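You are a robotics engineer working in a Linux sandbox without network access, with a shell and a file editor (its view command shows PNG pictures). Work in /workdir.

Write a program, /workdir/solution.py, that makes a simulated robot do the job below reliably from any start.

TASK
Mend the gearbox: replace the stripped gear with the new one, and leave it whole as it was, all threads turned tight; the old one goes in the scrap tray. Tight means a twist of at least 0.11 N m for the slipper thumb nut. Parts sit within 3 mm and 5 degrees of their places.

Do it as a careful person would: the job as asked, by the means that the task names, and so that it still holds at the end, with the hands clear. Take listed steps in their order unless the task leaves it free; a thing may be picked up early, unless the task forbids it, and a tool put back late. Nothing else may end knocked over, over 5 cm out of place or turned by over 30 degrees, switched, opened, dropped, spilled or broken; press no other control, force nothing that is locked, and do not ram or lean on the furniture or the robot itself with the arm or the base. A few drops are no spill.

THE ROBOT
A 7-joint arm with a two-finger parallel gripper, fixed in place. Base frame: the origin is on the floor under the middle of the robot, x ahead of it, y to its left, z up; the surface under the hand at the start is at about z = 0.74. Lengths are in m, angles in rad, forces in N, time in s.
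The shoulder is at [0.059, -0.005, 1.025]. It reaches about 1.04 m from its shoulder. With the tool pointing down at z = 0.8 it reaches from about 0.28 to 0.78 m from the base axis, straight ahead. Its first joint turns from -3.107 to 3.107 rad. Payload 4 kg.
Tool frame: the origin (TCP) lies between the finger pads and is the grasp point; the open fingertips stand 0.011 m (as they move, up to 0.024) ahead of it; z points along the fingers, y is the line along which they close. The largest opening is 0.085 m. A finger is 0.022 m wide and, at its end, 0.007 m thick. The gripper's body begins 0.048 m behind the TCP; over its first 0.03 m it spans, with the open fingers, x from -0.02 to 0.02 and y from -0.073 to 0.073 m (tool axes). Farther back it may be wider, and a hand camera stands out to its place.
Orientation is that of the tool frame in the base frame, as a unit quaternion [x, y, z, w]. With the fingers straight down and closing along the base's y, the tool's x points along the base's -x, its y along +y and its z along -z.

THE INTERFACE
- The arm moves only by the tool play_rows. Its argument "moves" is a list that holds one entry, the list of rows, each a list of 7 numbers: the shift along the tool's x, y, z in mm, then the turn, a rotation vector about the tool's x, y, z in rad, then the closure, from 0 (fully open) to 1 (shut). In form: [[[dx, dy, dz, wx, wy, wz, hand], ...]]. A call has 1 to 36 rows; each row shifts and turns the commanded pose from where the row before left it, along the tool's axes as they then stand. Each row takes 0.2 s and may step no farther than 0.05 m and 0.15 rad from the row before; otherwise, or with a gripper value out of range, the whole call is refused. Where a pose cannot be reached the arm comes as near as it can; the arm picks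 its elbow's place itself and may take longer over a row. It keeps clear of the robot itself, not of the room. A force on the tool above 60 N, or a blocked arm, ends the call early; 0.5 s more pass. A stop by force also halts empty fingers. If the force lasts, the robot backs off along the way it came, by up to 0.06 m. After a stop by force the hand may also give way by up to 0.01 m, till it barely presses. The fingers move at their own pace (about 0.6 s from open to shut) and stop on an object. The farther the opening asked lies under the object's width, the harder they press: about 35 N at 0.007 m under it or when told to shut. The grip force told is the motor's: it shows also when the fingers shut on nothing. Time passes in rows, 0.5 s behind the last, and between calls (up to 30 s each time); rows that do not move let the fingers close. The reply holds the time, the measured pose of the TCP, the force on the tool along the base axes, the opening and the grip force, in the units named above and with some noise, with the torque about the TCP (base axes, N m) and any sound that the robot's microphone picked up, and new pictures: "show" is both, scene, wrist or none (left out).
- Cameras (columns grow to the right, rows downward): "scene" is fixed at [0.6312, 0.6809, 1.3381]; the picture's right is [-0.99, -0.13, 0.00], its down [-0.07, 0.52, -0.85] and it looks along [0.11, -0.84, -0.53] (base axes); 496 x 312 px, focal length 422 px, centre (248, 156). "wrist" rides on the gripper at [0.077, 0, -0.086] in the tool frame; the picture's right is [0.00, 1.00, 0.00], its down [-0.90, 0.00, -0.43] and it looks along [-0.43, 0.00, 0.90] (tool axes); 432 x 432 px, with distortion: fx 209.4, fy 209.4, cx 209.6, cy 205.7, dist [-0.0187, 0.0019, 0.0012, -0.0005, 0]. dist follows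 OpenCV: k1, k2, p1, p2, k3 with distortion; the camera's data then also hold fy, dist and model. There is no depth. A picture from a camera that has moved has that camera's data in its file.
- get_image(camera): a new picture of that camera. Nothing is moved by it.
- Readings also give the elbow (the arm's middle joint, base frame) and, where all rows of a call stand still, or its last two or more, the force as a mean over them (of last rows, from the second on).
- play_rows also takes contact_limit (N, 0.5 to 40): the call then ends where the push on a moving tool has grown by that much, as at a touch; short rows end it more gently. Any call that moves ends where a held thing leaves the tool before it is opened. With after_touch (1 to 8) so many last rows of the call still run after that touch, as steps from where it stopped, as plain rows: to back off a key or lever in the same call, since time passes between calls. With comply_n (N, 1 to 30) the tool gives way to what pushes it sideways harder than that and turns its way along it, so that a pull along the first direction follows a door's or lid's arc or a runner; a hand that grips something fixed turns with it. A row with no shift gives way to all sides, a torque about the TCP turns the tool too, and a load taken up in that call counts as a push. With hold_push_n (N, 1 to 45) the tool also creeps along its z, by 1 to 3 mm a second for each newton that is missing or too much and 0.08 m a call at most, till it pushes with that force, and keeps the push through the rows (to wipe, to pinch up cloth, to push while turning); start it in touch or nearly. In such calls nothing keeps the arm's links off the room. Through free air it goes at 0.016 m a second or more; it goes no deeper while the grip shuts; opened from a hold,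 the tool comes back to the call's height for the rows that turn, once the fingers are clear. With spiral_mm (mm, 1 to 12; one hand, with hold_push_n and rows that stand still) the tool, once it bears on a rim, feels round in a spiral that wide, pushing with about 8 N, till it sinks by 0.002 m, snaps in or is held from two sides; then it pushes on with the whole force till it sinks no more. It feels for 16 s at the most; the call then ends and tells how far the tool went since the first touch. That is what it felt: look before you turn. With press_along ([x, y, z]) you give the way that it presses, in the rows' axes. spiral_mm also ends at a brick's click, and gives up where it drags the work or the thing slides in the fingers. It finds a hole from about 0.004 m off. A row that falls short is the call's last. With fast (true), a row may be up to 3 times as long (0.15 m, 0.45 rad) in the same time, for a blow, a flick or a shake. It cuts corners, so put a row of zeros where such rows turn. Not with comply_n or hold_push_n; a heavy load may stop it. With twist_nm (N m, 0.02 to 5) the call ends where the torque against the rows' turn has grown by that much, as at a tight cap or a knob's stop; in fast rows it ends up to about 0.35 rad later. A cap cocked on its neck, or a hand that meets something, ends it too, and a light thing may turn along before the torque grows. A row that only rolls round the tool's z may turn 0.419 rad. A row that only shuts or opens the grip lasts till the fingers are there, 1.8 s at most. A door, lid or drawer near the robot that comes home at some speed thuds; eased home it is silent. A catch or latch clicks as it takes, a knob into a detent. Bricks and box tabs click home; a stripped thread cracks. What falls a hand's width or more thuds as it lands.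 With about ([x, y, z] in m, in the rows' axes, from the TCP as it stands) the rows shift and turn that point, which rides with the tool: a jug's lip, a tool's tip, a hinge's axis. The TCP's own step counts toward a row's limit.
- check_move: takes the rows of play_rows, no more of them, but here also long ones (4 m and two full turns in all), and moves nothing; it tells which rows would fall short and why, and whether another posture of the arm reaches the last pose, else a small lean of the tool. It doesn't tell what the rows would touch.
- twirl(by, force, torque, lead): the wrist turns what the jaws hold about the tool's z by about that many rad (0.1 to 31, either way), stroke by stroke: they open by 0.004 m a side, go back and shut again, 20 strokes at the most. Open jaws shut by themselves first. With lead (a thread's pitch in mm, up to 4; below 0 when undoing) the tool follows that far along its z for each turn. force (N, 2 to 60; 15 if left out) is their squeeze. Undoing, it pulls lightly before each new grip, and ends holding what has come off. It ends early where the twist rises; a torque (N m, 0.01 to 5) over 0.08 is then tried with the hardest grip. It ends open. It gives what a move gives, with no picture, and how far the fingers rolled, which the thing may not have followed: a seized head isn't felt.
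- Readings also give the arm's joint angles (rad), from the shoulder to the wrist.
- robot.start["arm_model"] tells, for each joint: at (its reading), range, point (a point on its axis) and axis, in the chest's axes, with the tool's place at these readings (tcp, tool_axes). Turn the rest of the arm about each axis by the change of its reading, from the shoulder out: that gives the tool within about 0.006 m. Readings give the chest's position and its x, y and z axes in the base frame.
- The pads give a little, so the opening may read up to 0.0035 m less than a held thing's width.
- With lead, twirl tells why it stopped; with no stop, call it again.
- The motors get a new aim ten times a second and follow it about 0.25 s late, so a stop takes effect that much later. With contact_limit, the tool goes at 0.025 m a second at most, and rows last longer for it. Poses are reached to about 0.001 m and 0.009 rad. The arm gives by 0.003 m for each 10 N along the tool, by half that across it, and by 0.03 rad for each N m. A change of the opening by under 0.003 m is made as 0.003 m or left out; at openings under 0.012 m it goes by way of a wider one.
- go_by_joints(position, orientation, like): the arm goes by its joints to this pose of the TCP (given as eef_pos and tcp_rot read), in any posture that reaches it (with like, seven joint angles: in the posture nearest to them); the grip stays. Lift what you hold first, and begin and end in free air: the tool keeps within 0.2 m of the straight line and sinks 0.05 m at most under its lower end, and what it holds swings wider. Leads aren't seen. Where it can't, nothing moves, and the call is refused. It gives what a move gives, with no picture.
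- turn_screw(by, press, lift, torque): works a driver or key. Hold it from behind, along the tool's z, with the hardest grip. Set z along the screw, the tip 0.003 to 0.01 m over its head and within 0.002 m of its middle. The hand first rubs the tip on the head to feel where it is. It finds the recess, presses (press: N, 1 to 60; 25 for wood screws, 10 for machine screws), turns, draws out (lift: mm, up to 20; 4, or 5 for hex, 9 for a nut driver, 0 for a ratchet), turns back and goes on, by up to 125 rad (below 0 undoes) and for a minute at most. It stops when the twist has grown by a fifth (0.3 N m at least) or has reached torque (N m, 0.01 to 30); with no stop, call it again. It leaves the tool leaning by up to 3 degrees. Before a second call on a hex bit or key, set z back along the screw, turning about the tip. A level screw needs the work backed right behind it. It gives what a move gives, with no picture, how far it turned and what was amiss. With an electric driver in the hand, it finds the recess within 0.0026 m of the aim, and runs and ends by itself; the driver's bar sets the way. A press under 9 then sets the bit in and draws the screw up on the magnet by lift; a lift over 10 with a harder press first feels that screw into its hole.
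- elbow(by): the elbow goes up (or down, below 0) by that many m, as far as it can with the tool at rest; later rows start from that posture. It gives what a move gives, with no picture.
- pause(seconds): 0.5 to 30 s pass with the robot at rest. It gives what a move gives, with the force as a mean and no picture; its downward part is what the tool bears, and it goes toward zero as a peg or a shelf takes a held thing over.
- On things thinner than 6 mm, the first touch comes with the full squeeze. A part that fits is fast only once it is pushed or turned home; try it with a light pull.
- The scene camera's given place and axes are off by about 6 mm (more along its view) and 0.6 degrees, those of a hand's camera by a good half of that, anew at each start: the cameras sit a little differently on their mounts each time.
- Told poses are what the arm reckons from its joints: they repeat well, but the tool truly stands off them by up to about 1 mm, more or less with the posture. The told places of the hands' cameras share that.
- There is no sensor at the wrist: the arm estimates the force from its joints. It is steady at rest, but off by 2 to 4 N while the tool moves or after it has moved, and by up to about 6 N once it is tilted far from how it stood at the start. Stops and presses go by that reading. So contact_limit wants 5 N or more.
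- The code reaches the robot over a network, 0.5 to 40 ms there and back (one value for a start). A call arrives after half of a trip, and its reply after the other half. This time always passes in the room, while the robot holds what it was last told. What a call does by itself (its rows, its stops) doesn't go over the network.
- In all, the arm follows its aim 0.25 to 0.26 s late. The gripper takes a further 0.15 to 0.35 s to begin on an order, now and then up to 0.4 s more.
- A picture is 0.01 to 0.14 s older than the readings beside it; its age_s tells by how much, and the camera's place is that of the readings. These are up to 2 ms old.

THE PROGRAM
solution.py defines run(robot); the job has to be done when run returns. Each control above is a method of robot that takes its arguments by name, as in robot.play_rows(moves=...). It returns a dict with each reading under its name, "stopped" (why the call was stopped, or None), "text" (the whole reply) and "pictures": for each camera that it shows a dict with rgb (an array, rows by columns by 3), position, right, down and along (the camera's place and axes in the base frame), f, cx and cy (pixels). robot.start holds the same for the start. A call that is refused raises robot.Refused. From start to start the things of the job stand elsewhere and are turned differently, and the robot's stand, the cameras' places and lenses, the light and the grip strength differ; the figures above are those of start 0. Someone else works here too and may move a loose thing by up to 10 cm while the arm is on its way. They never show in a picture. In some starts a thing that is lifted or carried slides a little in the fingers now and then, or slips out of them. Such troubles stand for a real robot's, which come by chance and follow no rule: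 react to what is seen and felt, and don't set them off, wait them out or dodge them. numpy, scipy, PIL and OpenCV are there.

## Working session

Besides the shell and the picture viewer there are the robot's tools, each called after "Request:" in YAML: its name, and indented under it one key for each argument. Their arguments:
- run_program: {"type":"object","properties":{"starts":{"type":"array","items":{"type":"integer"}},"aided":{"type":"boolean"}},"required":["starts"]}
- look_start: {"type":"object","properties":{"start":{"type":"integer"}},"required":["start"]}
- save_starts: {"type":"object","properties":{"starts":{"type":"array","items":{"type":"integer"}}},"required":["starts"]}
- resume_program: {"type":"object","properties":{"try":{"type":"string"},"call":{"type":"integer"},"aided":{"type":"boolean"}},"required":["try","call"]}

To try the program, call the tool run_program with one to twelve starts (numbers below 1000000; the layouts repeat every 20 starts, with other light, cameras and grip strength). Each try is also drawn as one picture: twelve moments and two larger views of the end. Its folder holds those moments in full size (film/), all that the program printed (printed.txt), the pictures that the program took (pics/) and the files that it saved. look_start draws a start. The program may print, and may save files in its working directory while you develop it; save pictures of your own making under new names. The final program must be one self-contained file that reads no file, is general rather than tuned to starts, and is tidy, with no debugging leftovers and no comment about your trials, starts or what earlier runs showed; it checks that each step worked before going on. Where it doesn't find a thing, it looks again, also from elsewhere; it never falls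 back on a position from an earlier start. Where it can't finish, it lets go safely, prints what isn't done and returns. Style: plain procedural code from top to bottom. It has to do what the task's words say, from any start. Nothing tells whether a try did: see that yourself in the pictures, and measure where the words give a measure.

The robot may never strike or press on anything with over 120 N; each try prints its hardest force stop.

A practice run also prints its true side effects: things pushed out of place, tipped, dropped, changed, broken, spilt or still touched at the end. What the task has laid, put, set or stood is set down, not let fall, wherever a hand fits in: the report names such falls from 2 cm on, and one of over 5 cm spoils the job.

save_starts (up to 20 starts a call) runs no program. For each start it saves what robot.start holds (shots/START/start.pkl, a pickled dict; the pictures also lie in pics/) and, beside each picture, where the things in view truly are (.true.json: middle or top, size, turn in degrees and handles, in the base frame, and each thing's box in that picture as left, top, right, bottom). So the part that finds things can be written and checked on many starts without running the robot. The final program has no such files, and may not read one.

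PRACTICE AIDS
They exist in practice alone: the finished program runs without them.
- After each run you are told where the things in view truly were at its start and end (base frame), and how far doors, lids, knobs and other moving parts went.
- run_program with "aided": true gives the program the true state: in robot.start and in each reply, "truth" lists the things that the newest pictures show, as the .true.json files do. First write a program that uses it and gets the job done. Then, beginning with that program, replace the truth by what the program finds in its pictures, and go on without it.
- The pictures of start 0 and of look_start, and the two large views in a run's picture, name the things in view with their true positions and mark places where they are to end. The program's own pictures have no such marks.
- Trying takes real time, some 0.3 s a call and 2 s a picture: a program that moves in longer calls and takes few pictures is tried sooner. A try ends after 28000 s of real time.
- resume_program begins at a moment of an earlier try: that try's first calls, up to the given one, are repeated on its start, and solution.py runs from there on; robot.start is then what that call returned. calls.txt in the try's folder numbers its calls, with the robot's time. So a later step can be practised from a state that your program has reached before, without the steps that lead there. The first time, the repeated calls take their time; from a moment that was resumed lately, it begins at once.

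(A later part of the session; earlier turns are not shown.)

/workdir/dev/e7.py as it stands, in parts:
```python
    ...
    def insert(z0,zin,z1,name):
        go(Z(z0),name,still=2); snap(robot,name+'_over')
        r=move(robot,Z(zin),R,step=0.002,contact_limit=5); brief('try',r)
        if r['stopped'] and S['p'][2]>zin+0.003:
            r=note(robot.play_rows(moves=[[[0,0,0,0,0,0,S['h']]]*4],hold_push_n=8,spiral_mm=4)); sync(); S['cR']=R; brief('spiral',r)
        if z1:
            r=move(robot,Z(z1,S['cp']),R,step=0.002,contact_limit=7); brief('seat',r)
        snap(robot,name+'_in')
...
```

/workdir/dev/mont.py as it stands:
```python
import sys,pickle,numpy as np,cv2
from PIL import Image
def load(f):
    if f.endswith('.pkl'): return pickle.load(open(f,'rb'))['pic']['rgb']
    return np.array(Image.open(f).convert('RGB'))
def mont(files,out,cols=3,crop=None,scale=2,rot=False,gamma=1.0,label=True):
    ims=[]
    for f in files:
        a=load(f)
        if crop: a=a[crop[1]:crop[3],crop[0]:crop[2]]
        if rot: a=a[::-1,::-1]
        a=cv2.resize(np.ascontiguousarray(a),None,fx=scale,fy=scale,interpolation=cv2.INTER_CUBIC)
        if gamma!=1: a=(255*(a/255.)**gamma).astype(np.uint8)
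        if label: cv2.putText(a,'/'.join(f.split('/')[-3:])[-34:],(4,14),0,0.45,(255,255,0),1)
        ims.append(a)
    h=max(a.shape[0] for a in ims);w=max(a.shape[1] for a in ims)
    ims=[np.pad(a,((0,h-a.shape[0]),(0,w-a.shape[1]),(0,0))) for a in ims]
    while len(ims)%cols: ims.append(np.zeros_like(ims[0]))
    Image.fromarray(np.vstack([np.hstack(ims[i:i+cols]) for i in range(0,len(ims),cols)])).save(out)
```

```bash
cd /workdir && python -c "
import sys,glob; sys.path.insert(0,'dev')
from mont import *
fs=sorted(glob.glob('runs/0*/*_cover_near.pkl'))
fs=[f for f in fs if f[5:8] in('009','010')]
mont(fs,'m1.png',cols=6,scale=2.3,crop=(140,130,280,270))
fs=sorted(glob.glob('runs/0*/*_cover_lifted.pkl'))
fs=[f for f in fs if f[5:8] in('009','010')]
mont(fs,'m2.png',cols=6,scale=2.3,crop=(140,140,280,290))
"
python - <<'E'
import glob,pickle,numpy as np
np.set_printoptions(suppress=True,precision=1)
N={'cover':'gear cover','nut':'slipper thumb nut','spring':'slipper spring','plate':'slipper plate','old':'stripped gear','new':'new gear'}
for d in sorted(glob.glob('/workdir/runs/009*')+glob.glob('/workdir/runs/010*')):
    for k,n in N.items():
        for seq in (('gripped','up','held'),('gripped','lifted','over')):
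            out=[]
            for t in seq:
                fs=sorted(glob.glob(d+'/*_%s_%s.pkl'%(k,t)))
                if not fs: continue
                f=fs[0] if seq[1]=='up' else fs[-1]
                D=pickle.load(open(f,'rb'))
                T=[t for t in D['truth'] if t['name']==n and 'centre' in t]
                if T: out.append(np.r_[(np.array(T[0]['centre'])-D['p'])*1000,T[0]['yaw'],T[0]['tilt']])
            if len(out)>1:
                o=np.array(out); r=o.max(0)-o.min(0)
                if r[:3].max()>1.7 or r[3]>2 or r[4]>1 or o[:,4].max()>2: print(d[-12:],k,seq[1],*o)
E
```

```text
/009_start10 new lifted [ -0.3  -0.5 -18.2 -90.    1. ] [ -0.3  -0.6 -16.8 -78.    0. ] [ -0.1  -0.9 -17.  -78.    0. ]
s/009_start2 nut up [  0.    0.  -19.6  81.    3. ] [  0.4   0.  -21.6  82.    1. ] [  0.4   0.  -21.9  82.    1. ]
s/009_start2 nut lifted [  0.    0.  -19.6  81.    3. ] [  0.2   0.  -19.5  80.    3. ] [  0.1  -0.6 -19.5  80.    2. ]
s/009_start8 spring up [ -0.2   0.2 -21.2 -90.    0. ] [  0.   -0.3 -20.3 -90.    0. ] [  0.1  -0.7 -19.2 -90.    0. ]
/010_start14 nut up [ -0.8   0.4 -19.9  88.    0. ] [ -0.6  -1.  -23.6  88.    1. ] [ -0.5  -0.2 -23.   88.    1. ]
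/010_start14 old up [ -0.1  -0.1 -16.9 -90.    1. ] [ -0.9   0.4 -17.8 -90.    1. ] [  0.9   0.2 -17.  -90.    0. ]
/010_start14 new lifted [  0.1   0.8 -18.8 -90.    1. ] [ -0.1   0.1 -18.2 -90.    1. ] [   0.     0.4  -19.2 -101.     0. ]
/010_start15 nut up [  0.8   0.8 -19.7  75.    2. ] [  0.9  -0.8 -21.8  78.    1. ] [  0.3  -0.5 -22.3  78.    1. ]
/010_start18 nut up [  0.6  -0.2 -19.9  88.    0. ] [ -0.1   0.9 -23.7  88.    0. ] [  0.1   0.4 -23.9  88.    0. ]
s/010_start4 nut lifted [ -0.7   0.3 -19.5  87.    2. ] [  0.    0.2 -19.9  87.    2. ] [  0.1   0.1 -20.2  71.    1. ]
```

View /workdir/m1.png

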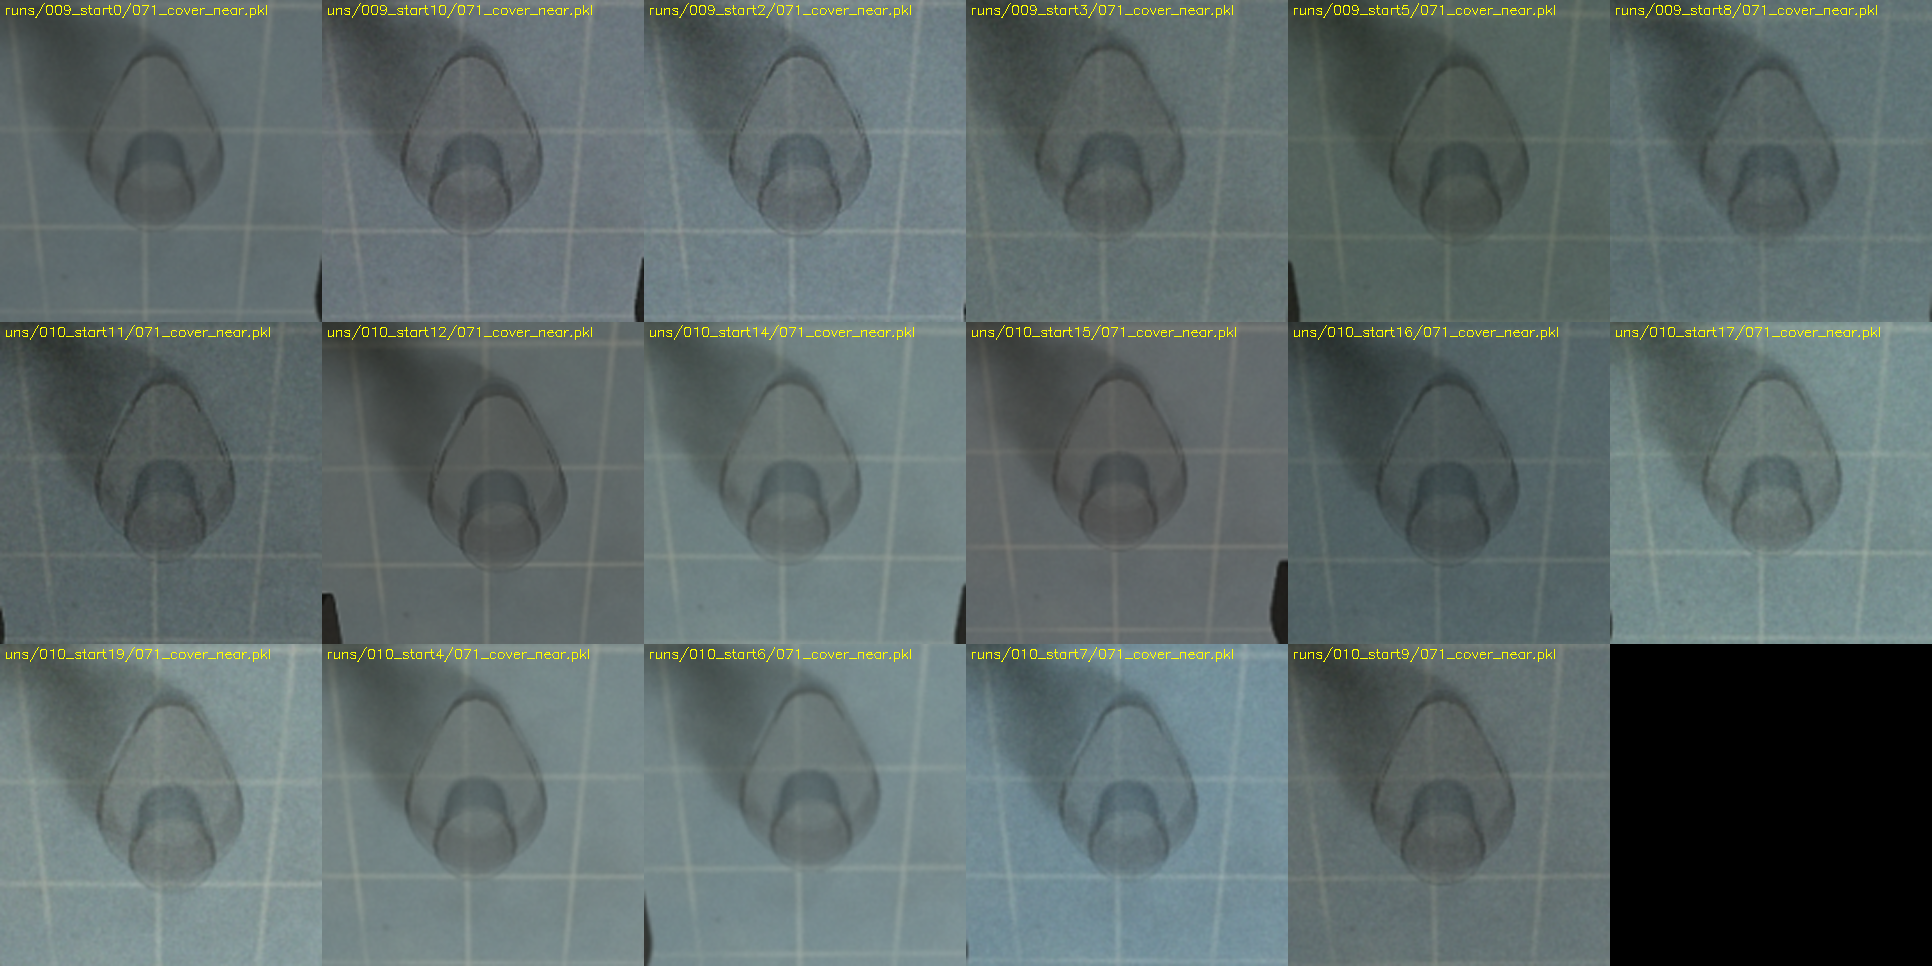

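View /workdir/m2.png

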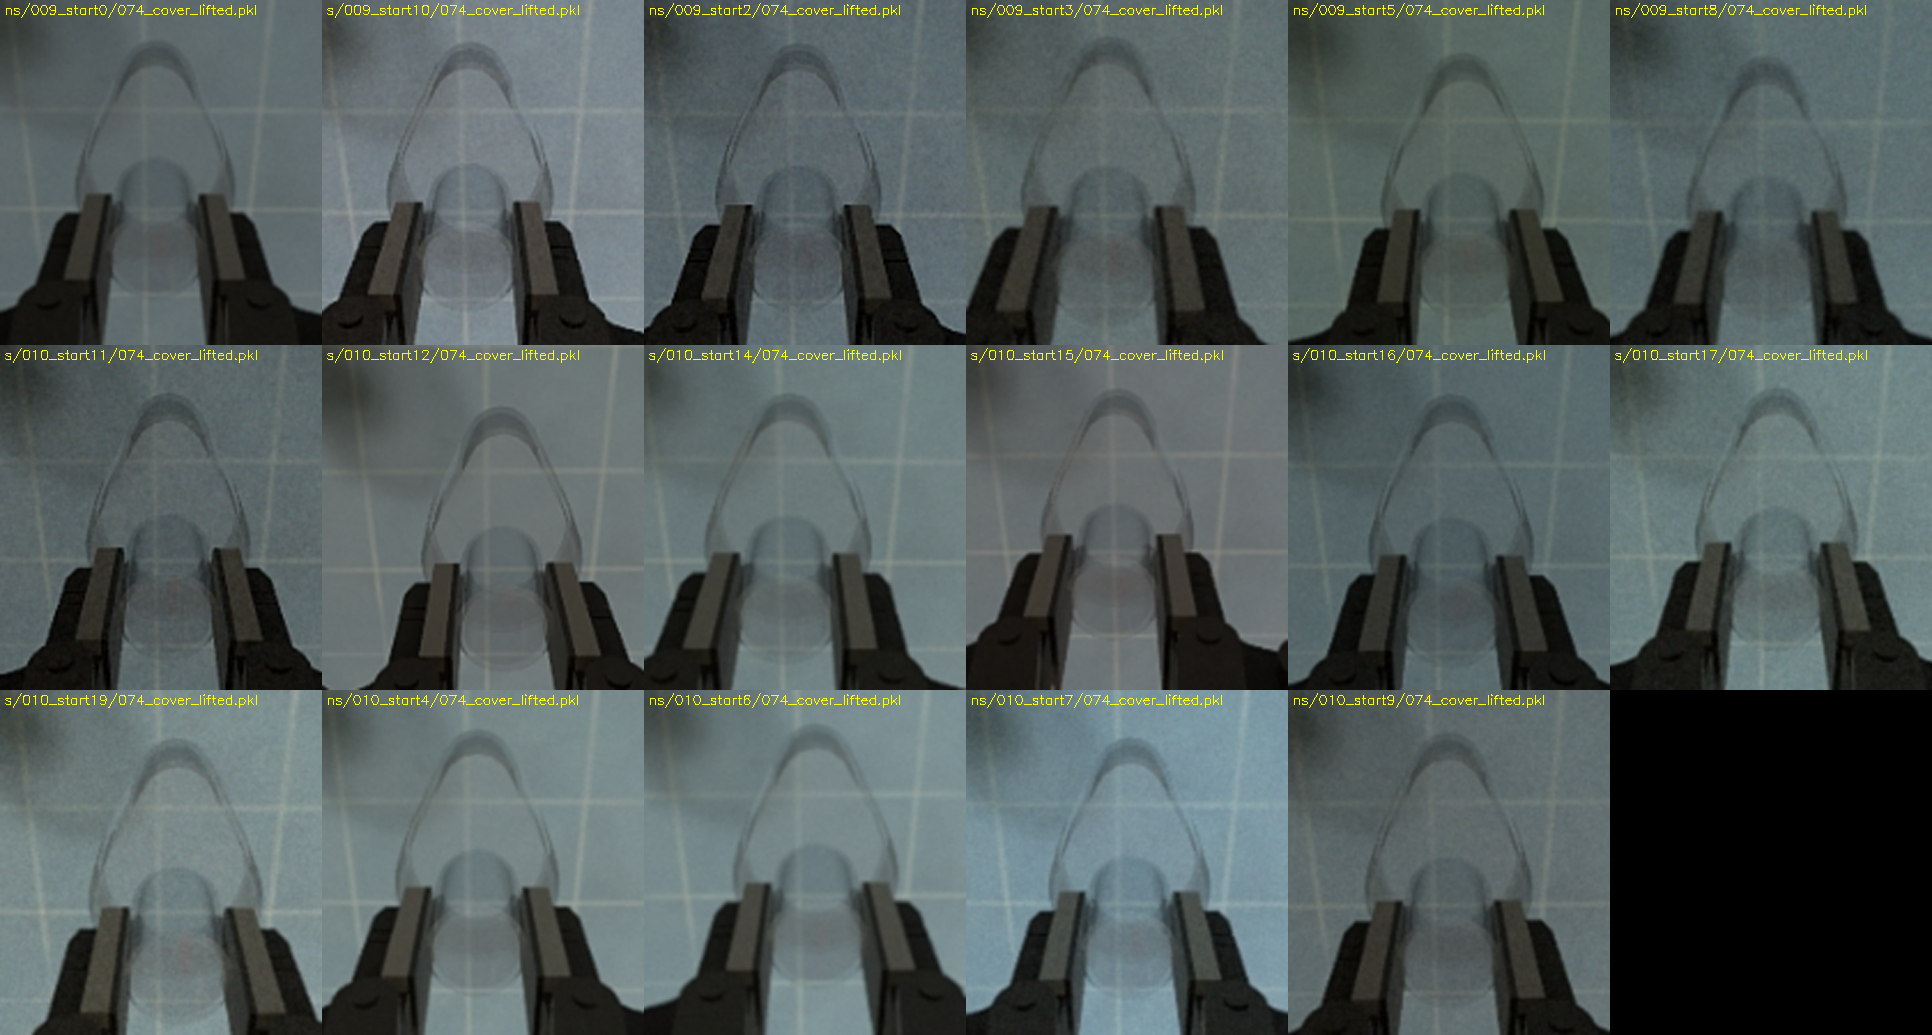

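```bash
cd /workdir && cat > dev/v0.py <<'E'
import glob,pickle,numpy as np,cv2
from PIL import Image
from scipy.spatial.transform import Rotation as Rot
RUNS=sorted(glob.glob('/workdir/runs/009*')+glob.glob('/workdir/runs/010*'),key=lambda d:int(d.split('start')[1]))
def load(d,tag,i=None):
    fs=sorted(glob.glob(d+'/[0-9][0-9][0-9]_%s.pkl'%tag))
    L=[pickle.load(open(f,'rb')) for f in fs]
    return L if i is None else (L[i] if L else None)
def tr(D,name):
    T=[t for t in D['truth'] if t['name']==name and 'centre' in t]
    return T[0] if T else None
def shaft(d): return np.array(tr(load(d,'cal',0),'slipper thumb nut')['centre'][:2])
def proj0(pic,P):
    q=(np.asarray(P)-pic['position'])@np.array([pic['right'],pic['down'],pic['along']]).T
    x,y=q[...,0]/q[...,2],q[...,1]/q[...,2]
    k1,k2,p1,p2,k3=pic.get('dist',np.zeros(5)); r2=x*x+y*y; s=1+r2*(k1+r2*(k2+r2*k3))
    return np.stack([pic['cx']+pic['f']*(x*s+2*p1*x*y+p2*(r2+2*x*x)),pic['cy']+pic.get('fy',pic['f'])*(y*s+p1*(r2+2*y*y)+2*p2*x*y)],-1)
def crop(pic,c,h,s,gamma=0.7):
    M=np.array([[s,0,(h-c[0])*s],[0,s,(h-c[1])*s]],float)
    a=cv2.warpAffine(pic['rgb'],M,(int(2*h*s),int(2*h*s)),flags=cv2.INTER_CUBIC)
    return (255*(a/255.)**gamma).astype(np.uint8),M
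def sheet(ims,cols,out):
    ims=list(ims)
    while len(ims)%cols: ims.append(np.zeros_like(ims[0]))
    Image.fromarray(np.vstack([np.hstack(ims[i:i+cols]) for i in range(0,len(ims),cols)])).save(out)
E
python - <<'E'
import sys; sys.path.insert(0,'/workdir/dev')
from v0 import *
ims=[]
for d in RUNS[0:18:4]:
    g=shaft(d)
    for D in load(d,'cal'):
        ims.append(crop(D['pic'],proj0(D['pic'],[*g,0.84]),40,3)[0])
sheet(ims,8,'/workdir/m1.png')
E
```

```text
(no output)
```

View /workdir/m1.png

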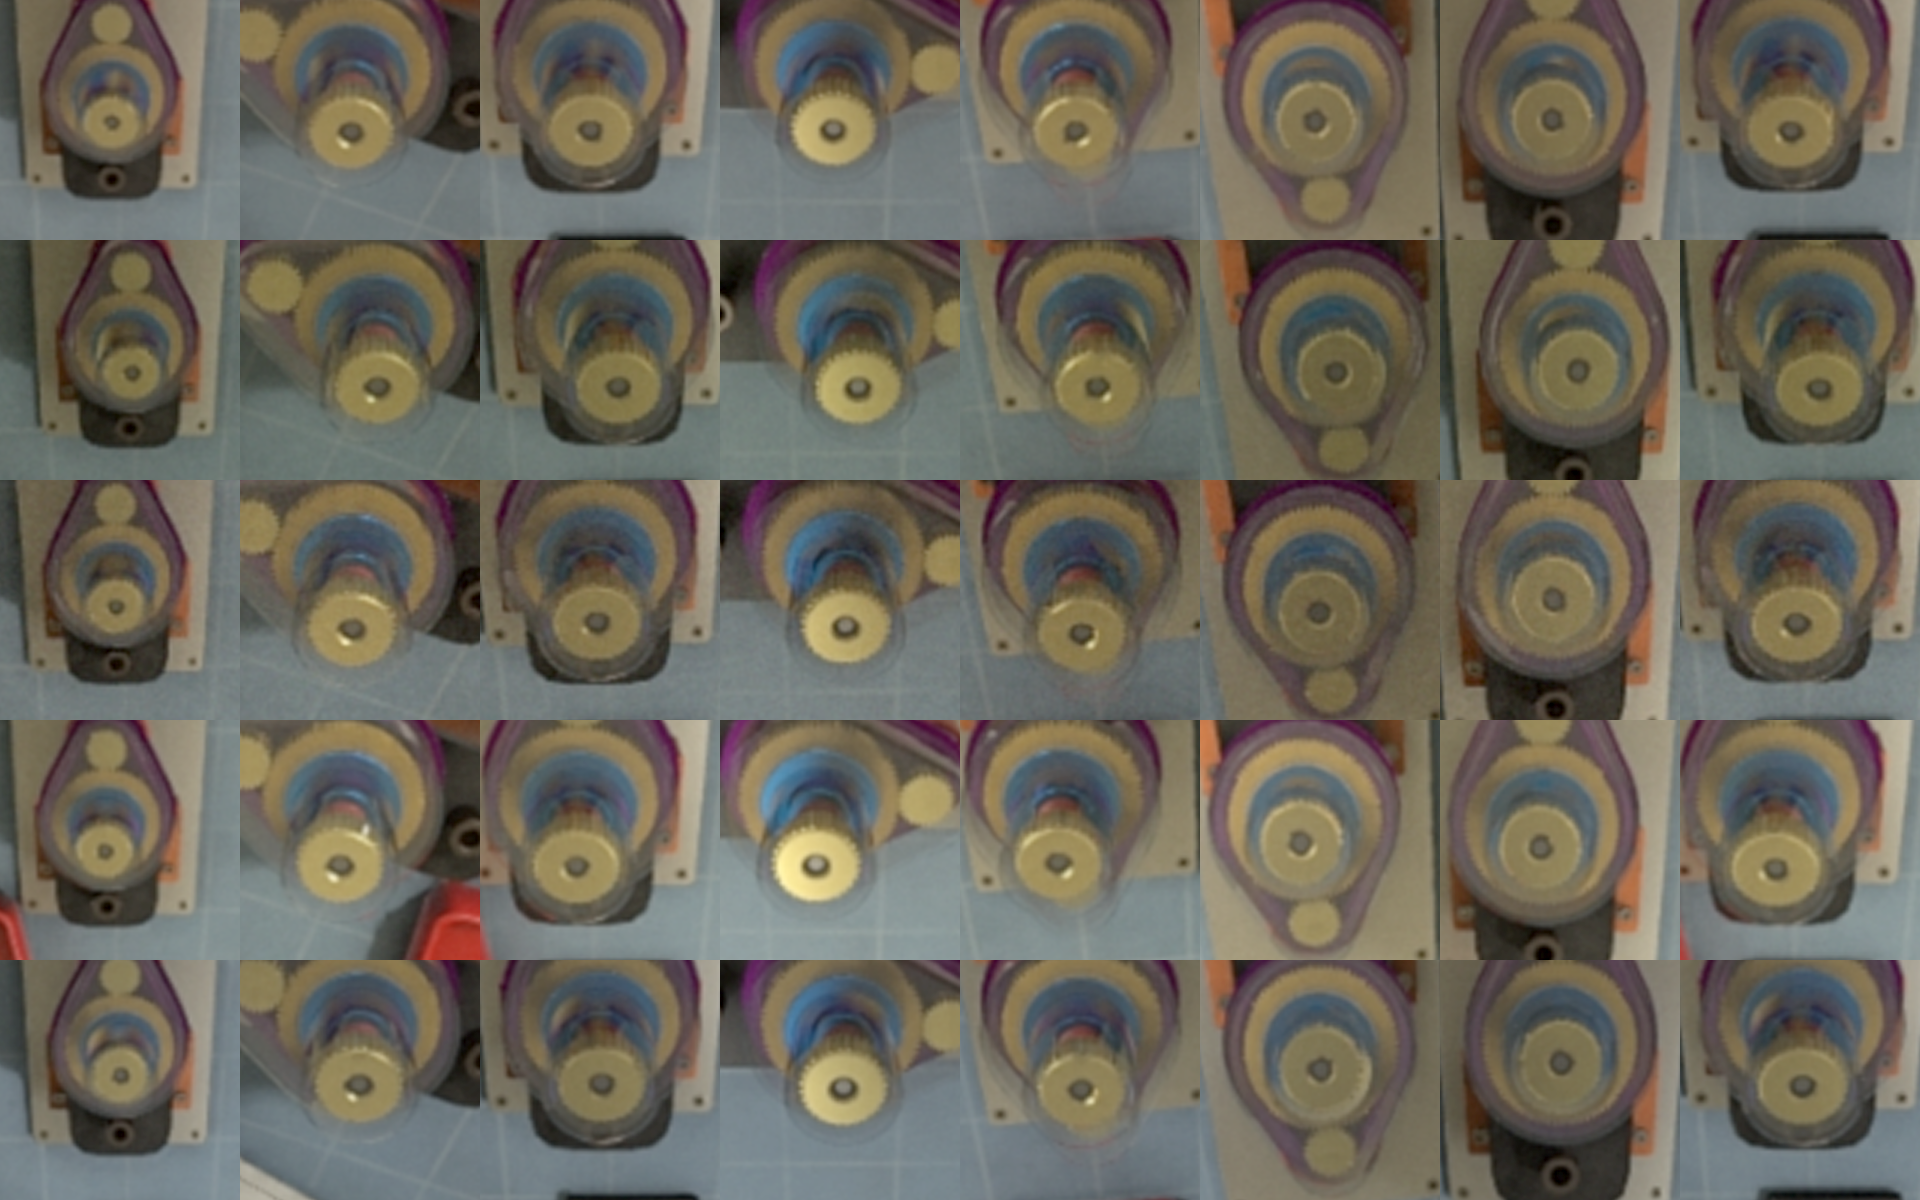

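```bash
cd /workdir && cat > dev/v1.py <<'E'
from v0 import *
from scipy.optimize import least_squares
np.set_printoptions(suppress=True,precision=2,linewidth=200)
MOUNT=np.zeros(6)
def camera(pic,m=None):
    m=MOUNT if m is None else m
    A=np.array([pic['right'],pic['down'],pic['along']],float).T
    u,_,vt=np.linalg.svd(A); A=u@vt
    return pic['position']+A@m[:3], A@Rot.from_rotvec(m[3:]).as_matrix()
def project(pic,P,m=None):
    o,A=camera(pic,m); q=(np.asarray(P)-o)@A
    x,y=q[...,0]/q[...,2],q[...,1]/q[...,2]
    k1,k2,p1,p2,k3=pic.get('dist',np.zeros(5)); r2=x*x+y*y; s=1+r2*(k1+r2*(k2+r2*k3))
    return np.stack([pic['cx']+pic['f']*(x*s+2*p1*x*y+p2*(r2+2*x*x)),pic['cy']+pic.get('fy',pic['f'])*(y*s+p1*(r2+2*y*y)+2*p2*x*y)],-1)
from scipy.ndimage import map_coordinates,gaussian_filter1d
def sample(img,uv):
    return map_coordinates(img,[uv[...,1],uv[...,0]],order=1,mode='nearest')
def chans(pic):
    L=np.log(cv2.GaussianBlur(pic['rgb'].astype(np.float32),(0,0),0.5)+8)
    r,g,b=np.moveaxis(pic['rgb'].astype(np.float32),2,0)
    return dict(lum=(r+g+b)/3,yel=(r+g)/2-b,red=r-(g+b)/2,blue=b-r,green=g)
def circle(c,r,th):
    return np.asarray(c)[...,None,:]+r*np.stack([np.cos(th),np.sin(th),0*th],-1)
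TH=np.linspace(0,2*np.pi,48,endpoint=False)
def coarse(pic,c,rings,span,step=0.001):
    d=np.arange(-span,span+1e-9,step)
    C=np.stack(np.meshgrid(d,d,[0]),-1).reshape(-1,3)+c
    s=0
    for img,r,w in rings:
        e=sample(img,project(pic,circle(C,r-w,TH[::2])))-sample(img,project(pic,circle(C,r+w,TH[::2])))
        s=s+np.tanh(e/25).mean(1)
    i=np.argmax(s); return C[i],s[i]/len(rings)
def fine(pic,c,img,r,w=0.0015,th=TH):
    c=np.array(c,float)
    for it in range(3):
        rr=r+np.linspace(-w,w,31)
        P=c+rr[:,None,None]*np.stack([np.cos(th),np.sin(th),0*th],-1)
        G=-gaussian_filter1d(sample(img,project(pic,P)),0.0004/(rr[1]-rr[0]),axis=0,order=1,mode='nearest')
        top=G.max(0); W=np.clip(G-0.5*top,0,None)**2
        e=(W*rr[:,None]).sum(0)/(W.sum(0)+1e-12)
        wt=np.clip(top/np.median(top),0,1)
        A=np.c_[np.cos(th),np.sin(th),np.ones_like(th)]; k=wt
        for j in range(6):
            x=np.linalg.lstsq(A*k[:,None],e*k,rcond=None)[0]; res=e-A@x; k=wt/np.sqrt(1+(res/0.0002)**2)
        c[:2]+=x[:2]
    return c,x[2],np.median(abs(res))
E
cat > dev/t1.py <<'E'
import v1
from v1 import *
for d in RUNS:
    g=shaft(d); Ds=load(d,'cal'); v1.MOUNT[:]=0
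    out=[]
    for mode in ('hole','rim'):
        obs=[];rs=[]
        for D in Ds:
            pic=D['pic'];ch=chans(pic)
            c,s=coarse(pic,np.r_[g,0.852],[(-ch['green'],0.003,0.0013),(ch['yel'],0.01,0.0015)],0.014)
            c,r,e=fine(pic,c,-ch['green'],0.003) if mode=='hole' else fine(pic,c,ch['yel'],0.0098)
            obs.append(project(pic,c)); rs.append((r*1e3,e*1e3,s))
        def res(x):
            return np.r_[np.concatenate([(project(D['pic'],np.r_[x[6:8],0.852],x[:6])-o)/0.2 for D,o in zip(Ds,obs)]),x[:3]/0.003,x[3:6]/0.005]
        s=least_squares(res,np.r_[np.zeros(6),g],x_scale=0.001,loss='soft_l1')
        print(d[-8:],mode,'m',s.x[:6]*1e3,'g',(s.x[6:]-g)*1e3,'rms',np.sqrt((s.fun[:16]**2).mean()).round(2)*0.2,np.mean(rs,0),np.min(rs,0)[2].round(2))
E
cd dev && time python t1.py
```

```text
9_start0 hole m [ 0.37  2.57 -3.97 -3.05  9.66 -2.02] g [ 0.36 -0.18] rms 0.17400000000000002 [2.84 0.07 0.88] 0.79
9_start0 rim m [ 0.21  2.89 -4.53 -1.63 10.19 -4.86] g [ 0.5  -0.29] rms 0.11399999999999999 [9.63 0.11 0.88] 0.79
9_start2 hole m [ 0.88  0.14  1.02 -4.65  7.22  0.62] g [-0.12 -0.3 ] rms 0.21600000000000003 [3.07 0.08 0.86] 0.72
9_start2 rim m [ 0.83  0.09  0.82 -5.47  7.13  1.03] g [ 0.05 -0.24] rms 0.17 [9.78 0.15 0.86] 0.72
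9_start3 hole m [ 3.93  1.36 10.26 -1.04  9.36  0.52] g [-0.32  0.24] rms 0.188 [3.14 0.09 0.86] 0.77
9_start3 rim m [ 3.6   1.35 10.   -2.08 11.98 -0.16] g [-0.24  0.26] rms 0.134 [10.28  0.08  0.86] 0.77
0_start4 hole m [ 0.19  3.13  0.94  4.53 10.55 -0.83] g [ 0.31 -0.83] rms 0.17200000000000001 [2.99 0.06 0.87] 0.72
0_start4 rim m [-0.18  2.94 -0.77  4.14 12.75 -3.23] g [ 0.52 -0.99] rms 0.294 [9.93 0.13 0.87] 0.72
9_start5 hole m [-3.94 -0.29 -0.85  1.35 -0.73 -0.53] g [-0.24 -0.07] rms 0.15600000000000003 [2.98 0.07 0.86] 0.7
9_start5 rim m [-4.22 -0.15 -0.77  1.46  0.9  -1.71] g [-0.1  -0.07] rms 0.11399999999999999 [9.76 0.11 0.86] 0.7
0_start6 hole m [-2.78  3.22 -0.18 -3.39 -2.06  3.69] g [-0.31 -0.49] rms 0.2 [2.92 0.07 0.92] 0.76
0_start6 rim m [-2.77  3.04 -0.27 -4.94 -2.27  1.04] g [-0.14 -0.55] rms 0.286 [9.72 0.1  0.92] 0.76
0_start7 hole m [-0.6   1.16 -3.23  1.13 -0.17  2.65] g [-0.34 -0.28] rms 0.17200000000000001 [2.89 0.09 0.89] 0.78
0_start7 rim m [-0.59  1.1  -4.3   0.18 -0.66  1.45] g [-0.18 -0.43] rms 0.20800000000000002 [9.73 0.15 0.89] 0.78
9_start8 hole m [ 1.44 -1.3  -1.71 -1.27 -2.17  2.36] g [-0.02 -0.11] rms 0.15400000000000003 [2.92 0.08 0.86] 0.74
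9_start8 rim m [ 1.35 -1.28 -1.79 -1.75 -2.01 -0.33] g [ 0.11 -0.21] rms 0.188 [9.82 0.14 0.86] 0.74
0_start9 hole m [ 0.14 -0.31  3.   -0.38  2.64 11.66] g [ 0.39 -1.48] rms 0.196 [3.02 0.08 0.86] 0.69
0_start9 rim m [ 0.18 -0.46  2.96 -1.42  2.22  9.44] g [ 0.54 -1.57] rms 0.17600000000000002 [10.    0.11  0.86] 0.69
_start10 hole m [ 3.41  1.39  0.98 -0.42  3.8  -0.15] g [0.44 0.43] rms 0.142 [3.05 0.07 0.89] 0.77
_start10 rim m [ 3.47  1.53  1.09 -0.03  3.54 -0.02] g [0.52 0.39] rms 0.13799999999999998 [9.8  0.11 0.89] 0.77
_start11 hole m [-0.48  0.26 -0.15 -3.56 -9.95 -2.48] g [-0.08  0.15] rms 0.13 [2.97 0.09 0.88] 0.73
_start11 rim m [-0.69 -0.34 -1.2  -7.2  -8.87 -2.24] g [0.01 0.03] rms 0.21600000000000003 [9.82 0.12 0.88] 0.73
_start12 hole m [-4.93 -2.42 -2.12  5.75 -2.15  5.16] g [0.11 0.07] rms 0.188 [3.04 0.09 0.89] 0.76
_start12 rim m [-5.08 -2.98 -3.11  2.31 -1.41  3.07] g [ 0.26 -0.04] rms 0.17800000000000002 [9.8  0.09 0.89] 0.76
_start14 hole m [ 4.22  0.63  1.64  1.98  5.57 -8.21] g [0.01 0.51] rms 0.19 [3.01 0.08 0.92] 0.86
_start14 rim m [ 4.4   0.44  1.53 -0.12  4.32 -8.47] g [0.18 0.5 ] rms 0.148 [9.88 0.09 0.92] 0.86
_start15 hole m [ 3.6   3.22 -7.44 -7.45  0.4  -0.64] g [-0.66  0.65] rms 0.188 [2.83 0.08 0.87] 0.75
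_start15 rim m [ 3.88  3.24 -8.17 -8.13 -1.36  0.47] g [-0.46  0.64] rms 0.16000000000000003 [9.37 0.11 0.87] 0.75
_start16 hole m [-1.35 -0.37  1.82  3.05  4.22 -7.03] g [ 0.01 -0.41] rms 0.21400000000000002 [3.09 0.07 0.81] 0.7
_start16 rim m [-1.35 -0.07  2.    4.68  4.38 -6.09] g [ 0.09 -0.46] rms 0.21000000000000002 [9.94 0.12 0.81] 0.7
_start17 hole m [-1.12  2.3  -1.5  -0.13 -2.17  4.28] g [ 0.38 -1.27] rms 0.098 [2.94 0.08 0.92] 0.83
_start17 rim m [-1.5   2.08 -1.14 -2.37  0.63  3.25] g [ 0.5  -1.34] rms 0.11599999999999999 [9.62 0.1  0.92] 0.83
_start18 hole m [-0.44  4.43  2.83 -0.83  1.9   1.93] g [-0.25 -0.65] rms 0.168 [3.02 0.07 0.86] 0.75
_start18 rim m [-0.63  4.6   2.82  0.14  3.38  1.06] g [-0.15 -0.71] rms 0.20400000000000001 [9.83 0.09 0.86] 0.75
_start19 hole m [-3.76 -1.72  7.91  0.57 -2.37 -1.48] g [ 0.16 -0.3 ] rms 0.07600000000000001 [3.18 0.08 0.91] 0.81
_start19 rim m [-3.68 -1.83  7.96 -0.51 -2.77 -1.77] g [ 0.27 -0.31] rms 0.08800000000000001 [10.24  0.08  0.91] 0.81
real	0m3.973s
user	0m4.003s
sys	0m0.101s
```

```bash
cd /workdir/dev && cat > t2.py <<'E'
import v1
from v1 import *
def calib(d,usegear=True):
    g=shaft(d); Ds=load(d,'cal'); v1.MOUNT[:]=0
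    n=np.array(tr(load(d,'over',0),'new gear')['centre']) if tr(load(d,'over',0),'new gear') else np.r_[g+[-.015,.155],0.761]
    n[2]=0.764
    x=np.r_[np.zeros(6),g,n[:2]]
    for it in range(2):
        obs=[]
        for D in Ds:
            pic=D['pic'];ch=chans(pic)
            c,s=coarse(pic,np.r_[x[6:8],0.852],[(-ch['green'],0.003,0.0013),(ch['yel'],0.01,0.0015)],0.014 if it==0 else 0.001)
            c1,r,e=fine(pic,c,-ch['green'],0.003); c2,r,e=fine(pic,c,ch['yel'],0.0098)
            obs.append((pic,0,project(pic,(c1+c2)/2)))
            uv=project(pic,np.r_[x[8:10],0.764])
            if usegear and it and 30<uv[1]<320 and 30<uv[0]<400 and (uv[1]<230 or 150<uv[0]<270):
                c,s=coarse(pic,np.r_[x[8:10],0.764],[(ch['lum'],0.021,0.002)],0.006)
                if s>0.7:
                    c,r,e=fine(pic,c,ch['lum'],0.021,0.0025); obs.append((pic,1,project(pic,c)))
        def res(x):
            P=[np.r_[x[6:8],0.852],np.r_[x[8:10],0.764]]
            return np.r_[np.concatenate([(project(p,P[k],x[:6])-o)/0.2 for p,k,o in obs]),x[:3]/[0.003,0.003,0.006],x[3:6]/0.005,(x[8:10]-n[:2])/0.1]
        s=least_squares(res,x,x_scale=0.001,loss='soft_l1'); x=s.x; v1.MOUNT[:]=x[:6]
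    return x,np.sqrt((s.fun[:2*len(obs)]**2).mean())*0.2,len(obs),n
if __name__=='__main__':
  C={}
  for ug in (0,1):
    rows=[]
    for d in RUNS:
        x,rms,k,n=calib(d,ug); C[d,ug]=x
        g=x[6:8]; out=[]
        for tag,chn,sg,r,z,w,ref in (('stack','yel',1,.0098,.852,.0015,g),('stack','green',-1,.003,.852,.0015,g),('old_on','green',1,.021,.8178,.002,g),('bare','green',1,.016,.8115,.002,g),('new_done','lum',1,.021,.8178,.002,g),
                ('new_far','lum',1,.021,.764,.0025,n[:2]+g-shaft(d)),('new_near','lum',1,.021,.764,.002,n[:2]+g-shaft(d)),('new_open','lum',1,.021,.764,.002,n[:2]+g-shaft(d))):
            D=load(d,tag,0)
            if D is None: out+= [np.nan]*3; continue
            pic=D['pic'];ch=chans(pic)
            c,rr,e=fine(pic,np.r_[ref,z],sg*ch[chn],r,w); out+=list((c[:2]-ref)*1e3)+[rr*1e3]
        rows.append(out)
        print(d[-7:],k,round(rms,2),x[:6]*1e3,(g-shaft(d))*1e3)
    rows=np.array(rows); print(np.nanmean(rows,0).reshape(-1,3)); print(np.nanstd(rows,0).reshape(-1,3))
  pickle.dump(C,open('calib.pkl','wb'))
E
time python t2.py
```

```text
_start0 8 0.13 [ 0.27  2.64 -4.26 -2.83 10.   -3.29] [ 0.43 -0.22]
_start2 8 0.18 [ 0.81  0.14  0.95 -4.88  7.4   0.91] [-0.03 -0.28]
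_start3 8 0.15 [ 3.66  1.39 10.19 -1.32 11.35  0.19] [-0.27  0.26]
_start4 8 0.18 [-0.05  3.08  0.21  4.64 11.86 -2.81] [ 0.45 -0.93]
_start5 8 0.12 [-4.06 -0.27 -0.84  1.03 -0.01 -1.22] [-0.17 -0.06]
_start6 8 0.23 [-2.74  3.12 -0.26 -4.18 -2.38  2.36] [-0.23 -0.52]
_start7 8 0.17 [-0.59  1.11 -3.66  0.51 -0.3   1.94] [-0.27 -0.33]
_start8 8 0.16 [ 1.41 -1.3  -1.78 -1.58 -2.2   0.93] [ 0.05 -0.16]
_start9 8 0.18 [ 0.19 -0.34  2.98 -0.63  2.19 10.77] [ 0.47 -1.53]
start10 8 0.12 [ 3.46  1.45  1.02 -0.29  3.47  0.06] [0.49 0.41]
start11 8 0.15 [-0.59 -0.07 -0.74 -5.46 -9.38 -2.41] [-0.04  0.08]
start12 8 0.16 [-4.96 -2.71 -2.65  3.94 -2.05  4.52] [0.2  0.01]
start14 8 0.16 [ 4.29  0.54  1.6   0.96  5.08 -8.37] [0.1  0.51]
start15 8 0.17 [ 3.74  3.2  -7.73 -7.78 -0.34 -0.4 ] [-0.6   0.63]
start16 8 0.21 [-1.25 -0.29  1.86  3.36  3.59 -6.52] [ 0.05 -0.43]
start17 8 0.09 [-1.31  2.2  -1.33 -1.2  -0.79  3.86] [ 0.44 -1.31]
start18 8 0.18 [-0.54  4.54  2.85 -0.17  2.65  1.4 ] [-0.19 -0.68]
start19 8 0.09 [-3.7  -1.78  7.95  0.02 -2.68 -1.62] [ 0.22 -0.31]
[[ 0.18 -0.24 10.05]
 [-0.02 -0.03  2.92]
 [ 0.34  0.7  22.13]
 [ 0.09  0.21 16.2 ]
 [ 0.19  0.67 22.25]
 [ 0.12  0.49 22.42]
 [ 0.15  0.83 22.28]
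 [ 0.18  1.16 22.27]]
[[0.11 0.24 0.11]
 [0.11 0.12 0.05]
 [0.25 0.13 0.05]
 [0.17 0.22 0.09]
 [0.24 0.23 0.03]
 [0.33 0.24 0.04]
 [0.22 0.24 0.04]
 [0.22 0.25 0.06]]
_start0 14 0.16 [ 0.33  3.2  -3.94  0.91  9.64 -3.53] [ 0.43 -0.24]
_start2 14 0.24 [ 1.51  0.82  1.23 -0.17  2.6   1.02] [-0.03 -0.29]
_start3 14 0.17 [ 4.01  1.59 10.3   0.19  8.79  0.62] [-0.26  0.25]
_start4 14 0.21 [ 0.75  3.8   0.83  9.51  6.43 -2.1 ] [ 0.44 -0.98]
_start5 14 0.15 [-4.1   0.25 -0.55  4.62  0.33 -1.09] [-0.17 -0.09]
_start6 14 0.22 [-2.47  3.85  0.28  0.78 -4.06  3.91] [-0.22 -0.54]
_start7 14 0.17 [-0.5   1.7  -3.38  4.5  -0.93  1.92] [-0.27 -0.35]
_start8 14 0.19 [ 1.3  -0.46 -1.43  4.17 -1.43  1.49] [ 0.04 -0.18]
_start9 14 0.23 [ 0.89 -0.13  3.2   0.95 -2.75 11.39] [ 0.48 -1.54]
start10 14 0.14 [3.67 1.95 1.27 3.1  2.05 0.35] [0.49 0.39]
start11 14 0.16 [ -0.07   0.27  -0.52  -3.18 -12.81  -2.23] [-0.02  0.07]
start12 14 0.17 [-4.99 -2.05 -2.43  8.29 -1.75  5.02] [ 0.2  -0.01]
start14 14 0.17 [ 4.03  0.77  1.76  2.58  6.84 -8.62] [0.09 0.5 ]
start15 14 0.2 [ 3.68  3.9  -7.47 -3.22  0.04 -0.22] [-0.59  0.62]
start16 14 0.2 [-1.18 -0.06  2.01  5.09  3.17 -6.48] [ 0.05 -0.45]
start17 14 0.14 [-0.81  2.93 -1.04  3.74 -4.16  4.62] [ 0.46 -1.32]
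start18 14 0.18 [-0.56  4.56  3.01  0.1   2.78  2.11] [-0.2  -0.68]
start19 14 0.11 [-3.76 -1.45  8.11  2.4  -2.22 -1.55] [ 0.21 -0.32]
[[ 0.17 -0.28 10.03]
 [-0.02 -0.05  2.91]
 [ 0.38  0.61 22.1 ]
 [ 0.13  0.1  16.16]
 [ 0.23  0.58 22.22]
 [ 0.25  0.16 22.39]
 [ 0.17  0.77 22.25]
 [ 0.17  1.18 22.22]]
[[0.11 0.25 0.11]
 [0.1  0.12 0.05]
 [0.25 0.13 0.05]
 [0.19 0.21 0.08]
 [0.24 0.23 0.04]
 [0.4  0.19 0.05]
 [0.24 0.24 0.04]
 [0.21 0.26 0.07]]
real	0m8.395s
user	0m8.267s
sys	0m0.253s
```

```bash
cd /workdir && for d in runs/009_* runs/010_*; do f=$d/log.txt; [ -f $f ] || f=$d/printed.txt; echo -n "${d#runs/0??_}  "; grep -E '^(touch|dn|try|seat|spiral|push)' $f | sed -E 's/^([a-z]+) t [0-9.]+ p \[[-0-9.]+, [-0-9.]+, ([0-9.]+)\].*/\1:\2/' | tr '\n' ' ' | sed 's/dn://g;s/try:/t/g;s/seat:/s/g;s/0\././g'; echo; done; grep -E '^(try|spiral)' runs/010_start9/log.txt runs/010_start17/log.txt | cut -c1-200
```

```text
start0  touch:.8799 .7997 .7673 .7665 .7692 .7666 t.8625 s.8326 t.869 s.847 t.8667 s.8549 t.8728 s.8627 push:.8609 
start10  touch:.8794 .8 .7661 .7667 .769 .7661 t.8623 s.8318 t.8695 s.847 t.8666 s.8553 t.8728 s.8625 push:.8582 
start2  touch:.8792 .8003 .7668 .7664 .7688 .7657 t.8621 s.8333 t.869 s.8463 t.8668 s.8551 t.8709 s.8622 push:.8566 
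start3  touch:.8796 .7995 .7657 .7663 .7685 .7663 t.8617 s.8326 t.8692 s.8473 t.8667 s.8556 t.8723 s.8624 push:.8609 
start5  touch:.8792 .7999 .7647 .7657 .769 .7659 t.8628 s.833 t.8696 s.8468 t.8669 s.8554 t.872 s.862 push:.8555 
start8  touch:.8794 .8003 .7673 .7658 .7688 .7661 t.8623 s.8327 t.869 s.8472 t.8671 s.8552 t.8725 s.8626 push:.8572 
start11  touch:.8799 .7998 .7664 .7661 .7688 .7667 t.8625 s.8326 t.8688 s.8471 t.8671 s.8547 t.8725 s.8628 push:.8588 
start12  touch:.8793 .8001 .7662 .7666 .7774 .766 t.8622 s.8332 t.8687 s.8471 t.8671 s.8553 t.8717 s.9065 push:.8616 
start14  touch:.8786 .8003 .7683 .7668 .7689 .7646 t.8627 s.8338 t.8689 s.8468 t.8661 s.855 t.8719 s.8624 push:.8536 
start15  touch:.879 .8001 .7669 .7667 .7692 .7658 t.862 s.8334 t.8763 spiral:.8462 s.8461 t.867 s.8544 t.8712 s.8624 push:.8587 
start16  touch:.8803 .7994 .7651 .7662 .7694 .7667 t.8625 s.8334 t.8693 s.8466 t.8671 s.8555 t.8726 s.8623 push:.8607 
start17  touch:.8797 .8001 .7646 .7664 .7685 .7666 t.8614 s.8329 t.8691 s.8466 t.8668 s.8556 t.8723 s.8624 push:.8547 
start18  touch:.8788 .7997 .7689 .7669 .7692 .7653 t.8625 s.833 t.8692 s.8467 t.867 s.8548 
start19  touch:.8799 .7996 .7661 .7663 .7687 .7662 t.8627 s.8334 t.8691 s.8469 t.8666 s.8555 t.8726 s.8625 push:.8539 
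start4  touch:.8796 .8001 .765 .7668 .7674 .7663 t.8623 s.8331 t.8689 s.8469 t.8674 s.8551 t.8718 s.8627 push:.8616 
start6  touch:.8801 .7994 .7651 .7663 .7683 .7666 t.8624 s.8333 t.8688 s.8471 t.8671 s.855 t.872 s.863 push:.858 
start7  touch:.8796 .7998 .7648 .7666 .7682 .7664 t.8622 s.8334 t.8688 s.8467 t.8665 s.8554 t.8724 s.862 push:.8584 
start9  touch:.8794 .8 .7659 .766 .769 .7663 t.8621 s.833 t.8695 s.8468 t.8663 s.8552 t.8722 s.8622 push:.8611 
runs/010_start9/log.txt:try t 381.6 p [0.7404, -0.0499, 0.8621] e [0.4 0.1 0.1] [-3.  0.  0.] F [1.2, -0.1, 0.8] T [-0.15, 0.16, 0.08] o 0.0432 g 43.6 
runs/010_start9/log.txt:try t 411.1 p [0.7403, -0.0498, 0.8695] e [0.3 0.2 0.5] [-0. -3.  0.] F [1.1, -2.0, 1.6] T [0.26, 0.14, 0.05] o 0.016 g 44.2 
runs/010_start9/log.txt:try t 438.1 p [0.7404, -0.05, 0.8663] e [ 0.4  0.  -0.7] [-0. -3.  0.] F [2.1, -1.8, 4.0] T [0.14, 0.25, 0.13] o 0.012 g 29.0 
runs/010_start9/log.txt:try t 463.2 p [0.7408, -0.0503, 0.8722] e [ 0.8 -0.3  0. ] [0. 0. 0.] F [0.3, -0.5, 2.5] T [0.06, 0.01, 0.01] o 0.02 g 43.6 ["stopped in row 8: the force on the tool changed by
runs/010_start17/log.txt:try t 368.7 p [0.6903, 0.05, 0.8614] e [ 0.3  0.  -0.6] [-1.  1.  3.] F [0.9, -1.4, -0.6] T [0.28, 0.09, -0.03] o 0.0432 g 32.7 
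runs/010_start17/log.txt:try t 397.2 p [0.6905, 0.0498, 0.8691] e [ 0.5 -0.2  0.1] [-3.  0.  0.] F [1.7, -2.2, 1.1] T [0.33, 0.18, 0.01] o 0.016 g 33.1 
runs/010_start17/log.txt:try t 425.8 p [0.6899, 0.05, 0.8668] e [-0.1  0.  -0.2] [4. 1. 0.] F [1.7, -2.0, -0.6] T [0.26, 0.24, 0.0] o 0.012 g 19.3 
runs/010_start17/log.txt:try t 451.9 p [0.6901, 0.0497, 0.8723] e [ 0.1 -0.3  0. ] [ 3. -0.  0.] F [0.4, -0.9, -0.3] T [0.1, 0.0, 0.03] o 0.0196 g 32.8 ["stopped in row 8: the force on the tool change
```

```bash
cd /workdir/dev && cat > t3.py <<'E'
import v1
from v1 import *
C=pickle.load(open('calib.pkl','rb'))
def ridge(pic):
    L=np.log(pic['rgb'].astype(np.float32).mean(2)+8)
    L=cv2.GaussianBlur(L,(0,0),0.7)
    O=cv2.morphologyEx(L,cv2.MORPH_OPEN,np.ones((5,5)))
    return cv2.morphologyEx(O,cv2.MORPH_BLACKHAT,cv2.getStructuringElement(cv2.MORPH_ELLIPSE,(7,7)))
ims=[]
for tag in ('cover_far','cover_near','cover_lifted'):
  for z in (0.0,0.022,0.055):
    acc=[];acc2=[]
    for d in RUNS:
        D=load(d,tag,0)
        if D is None or tr(D,'gear cover') is None: continue
        x=C[d,0]; v1.MOUNT[:]=x[:6]
        t=tr(D,'gear cover'); c=np.array(t['centre'])+np.r_[x[6:8]-shaft(d),0]+[0,0.0078,-0.0272]
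        u=np.arange(-0.06,0.06,0.0004)
        P=c+np.stack(np.meshgrid(-u,u-0.005,[z]),-1)[:,:,0]
        uv=project(D['pic'],P)
        acc.append(sample(ridge(D['pic']),uv))
        rgb=np.stack([sample(D['pic']['rgb'][...,k].astype(float),uv) for k in range(3)],-1); acc2.append(rgb/np.median(rgb,(0,1)))
    a=np.mean(acc,0); ims.append(np.repeat((np.clip(a/0.12,0,1)*255).astype(np.uint8)[...,None],3,2))
    ims.append(np.clip((np.mean(acc2,0)-1)*400+128,0,255).astype(np.uint8))
sheet(ims,6,'/workdir/m1.png')
E
python t3.py
```

```text
(no output)
```

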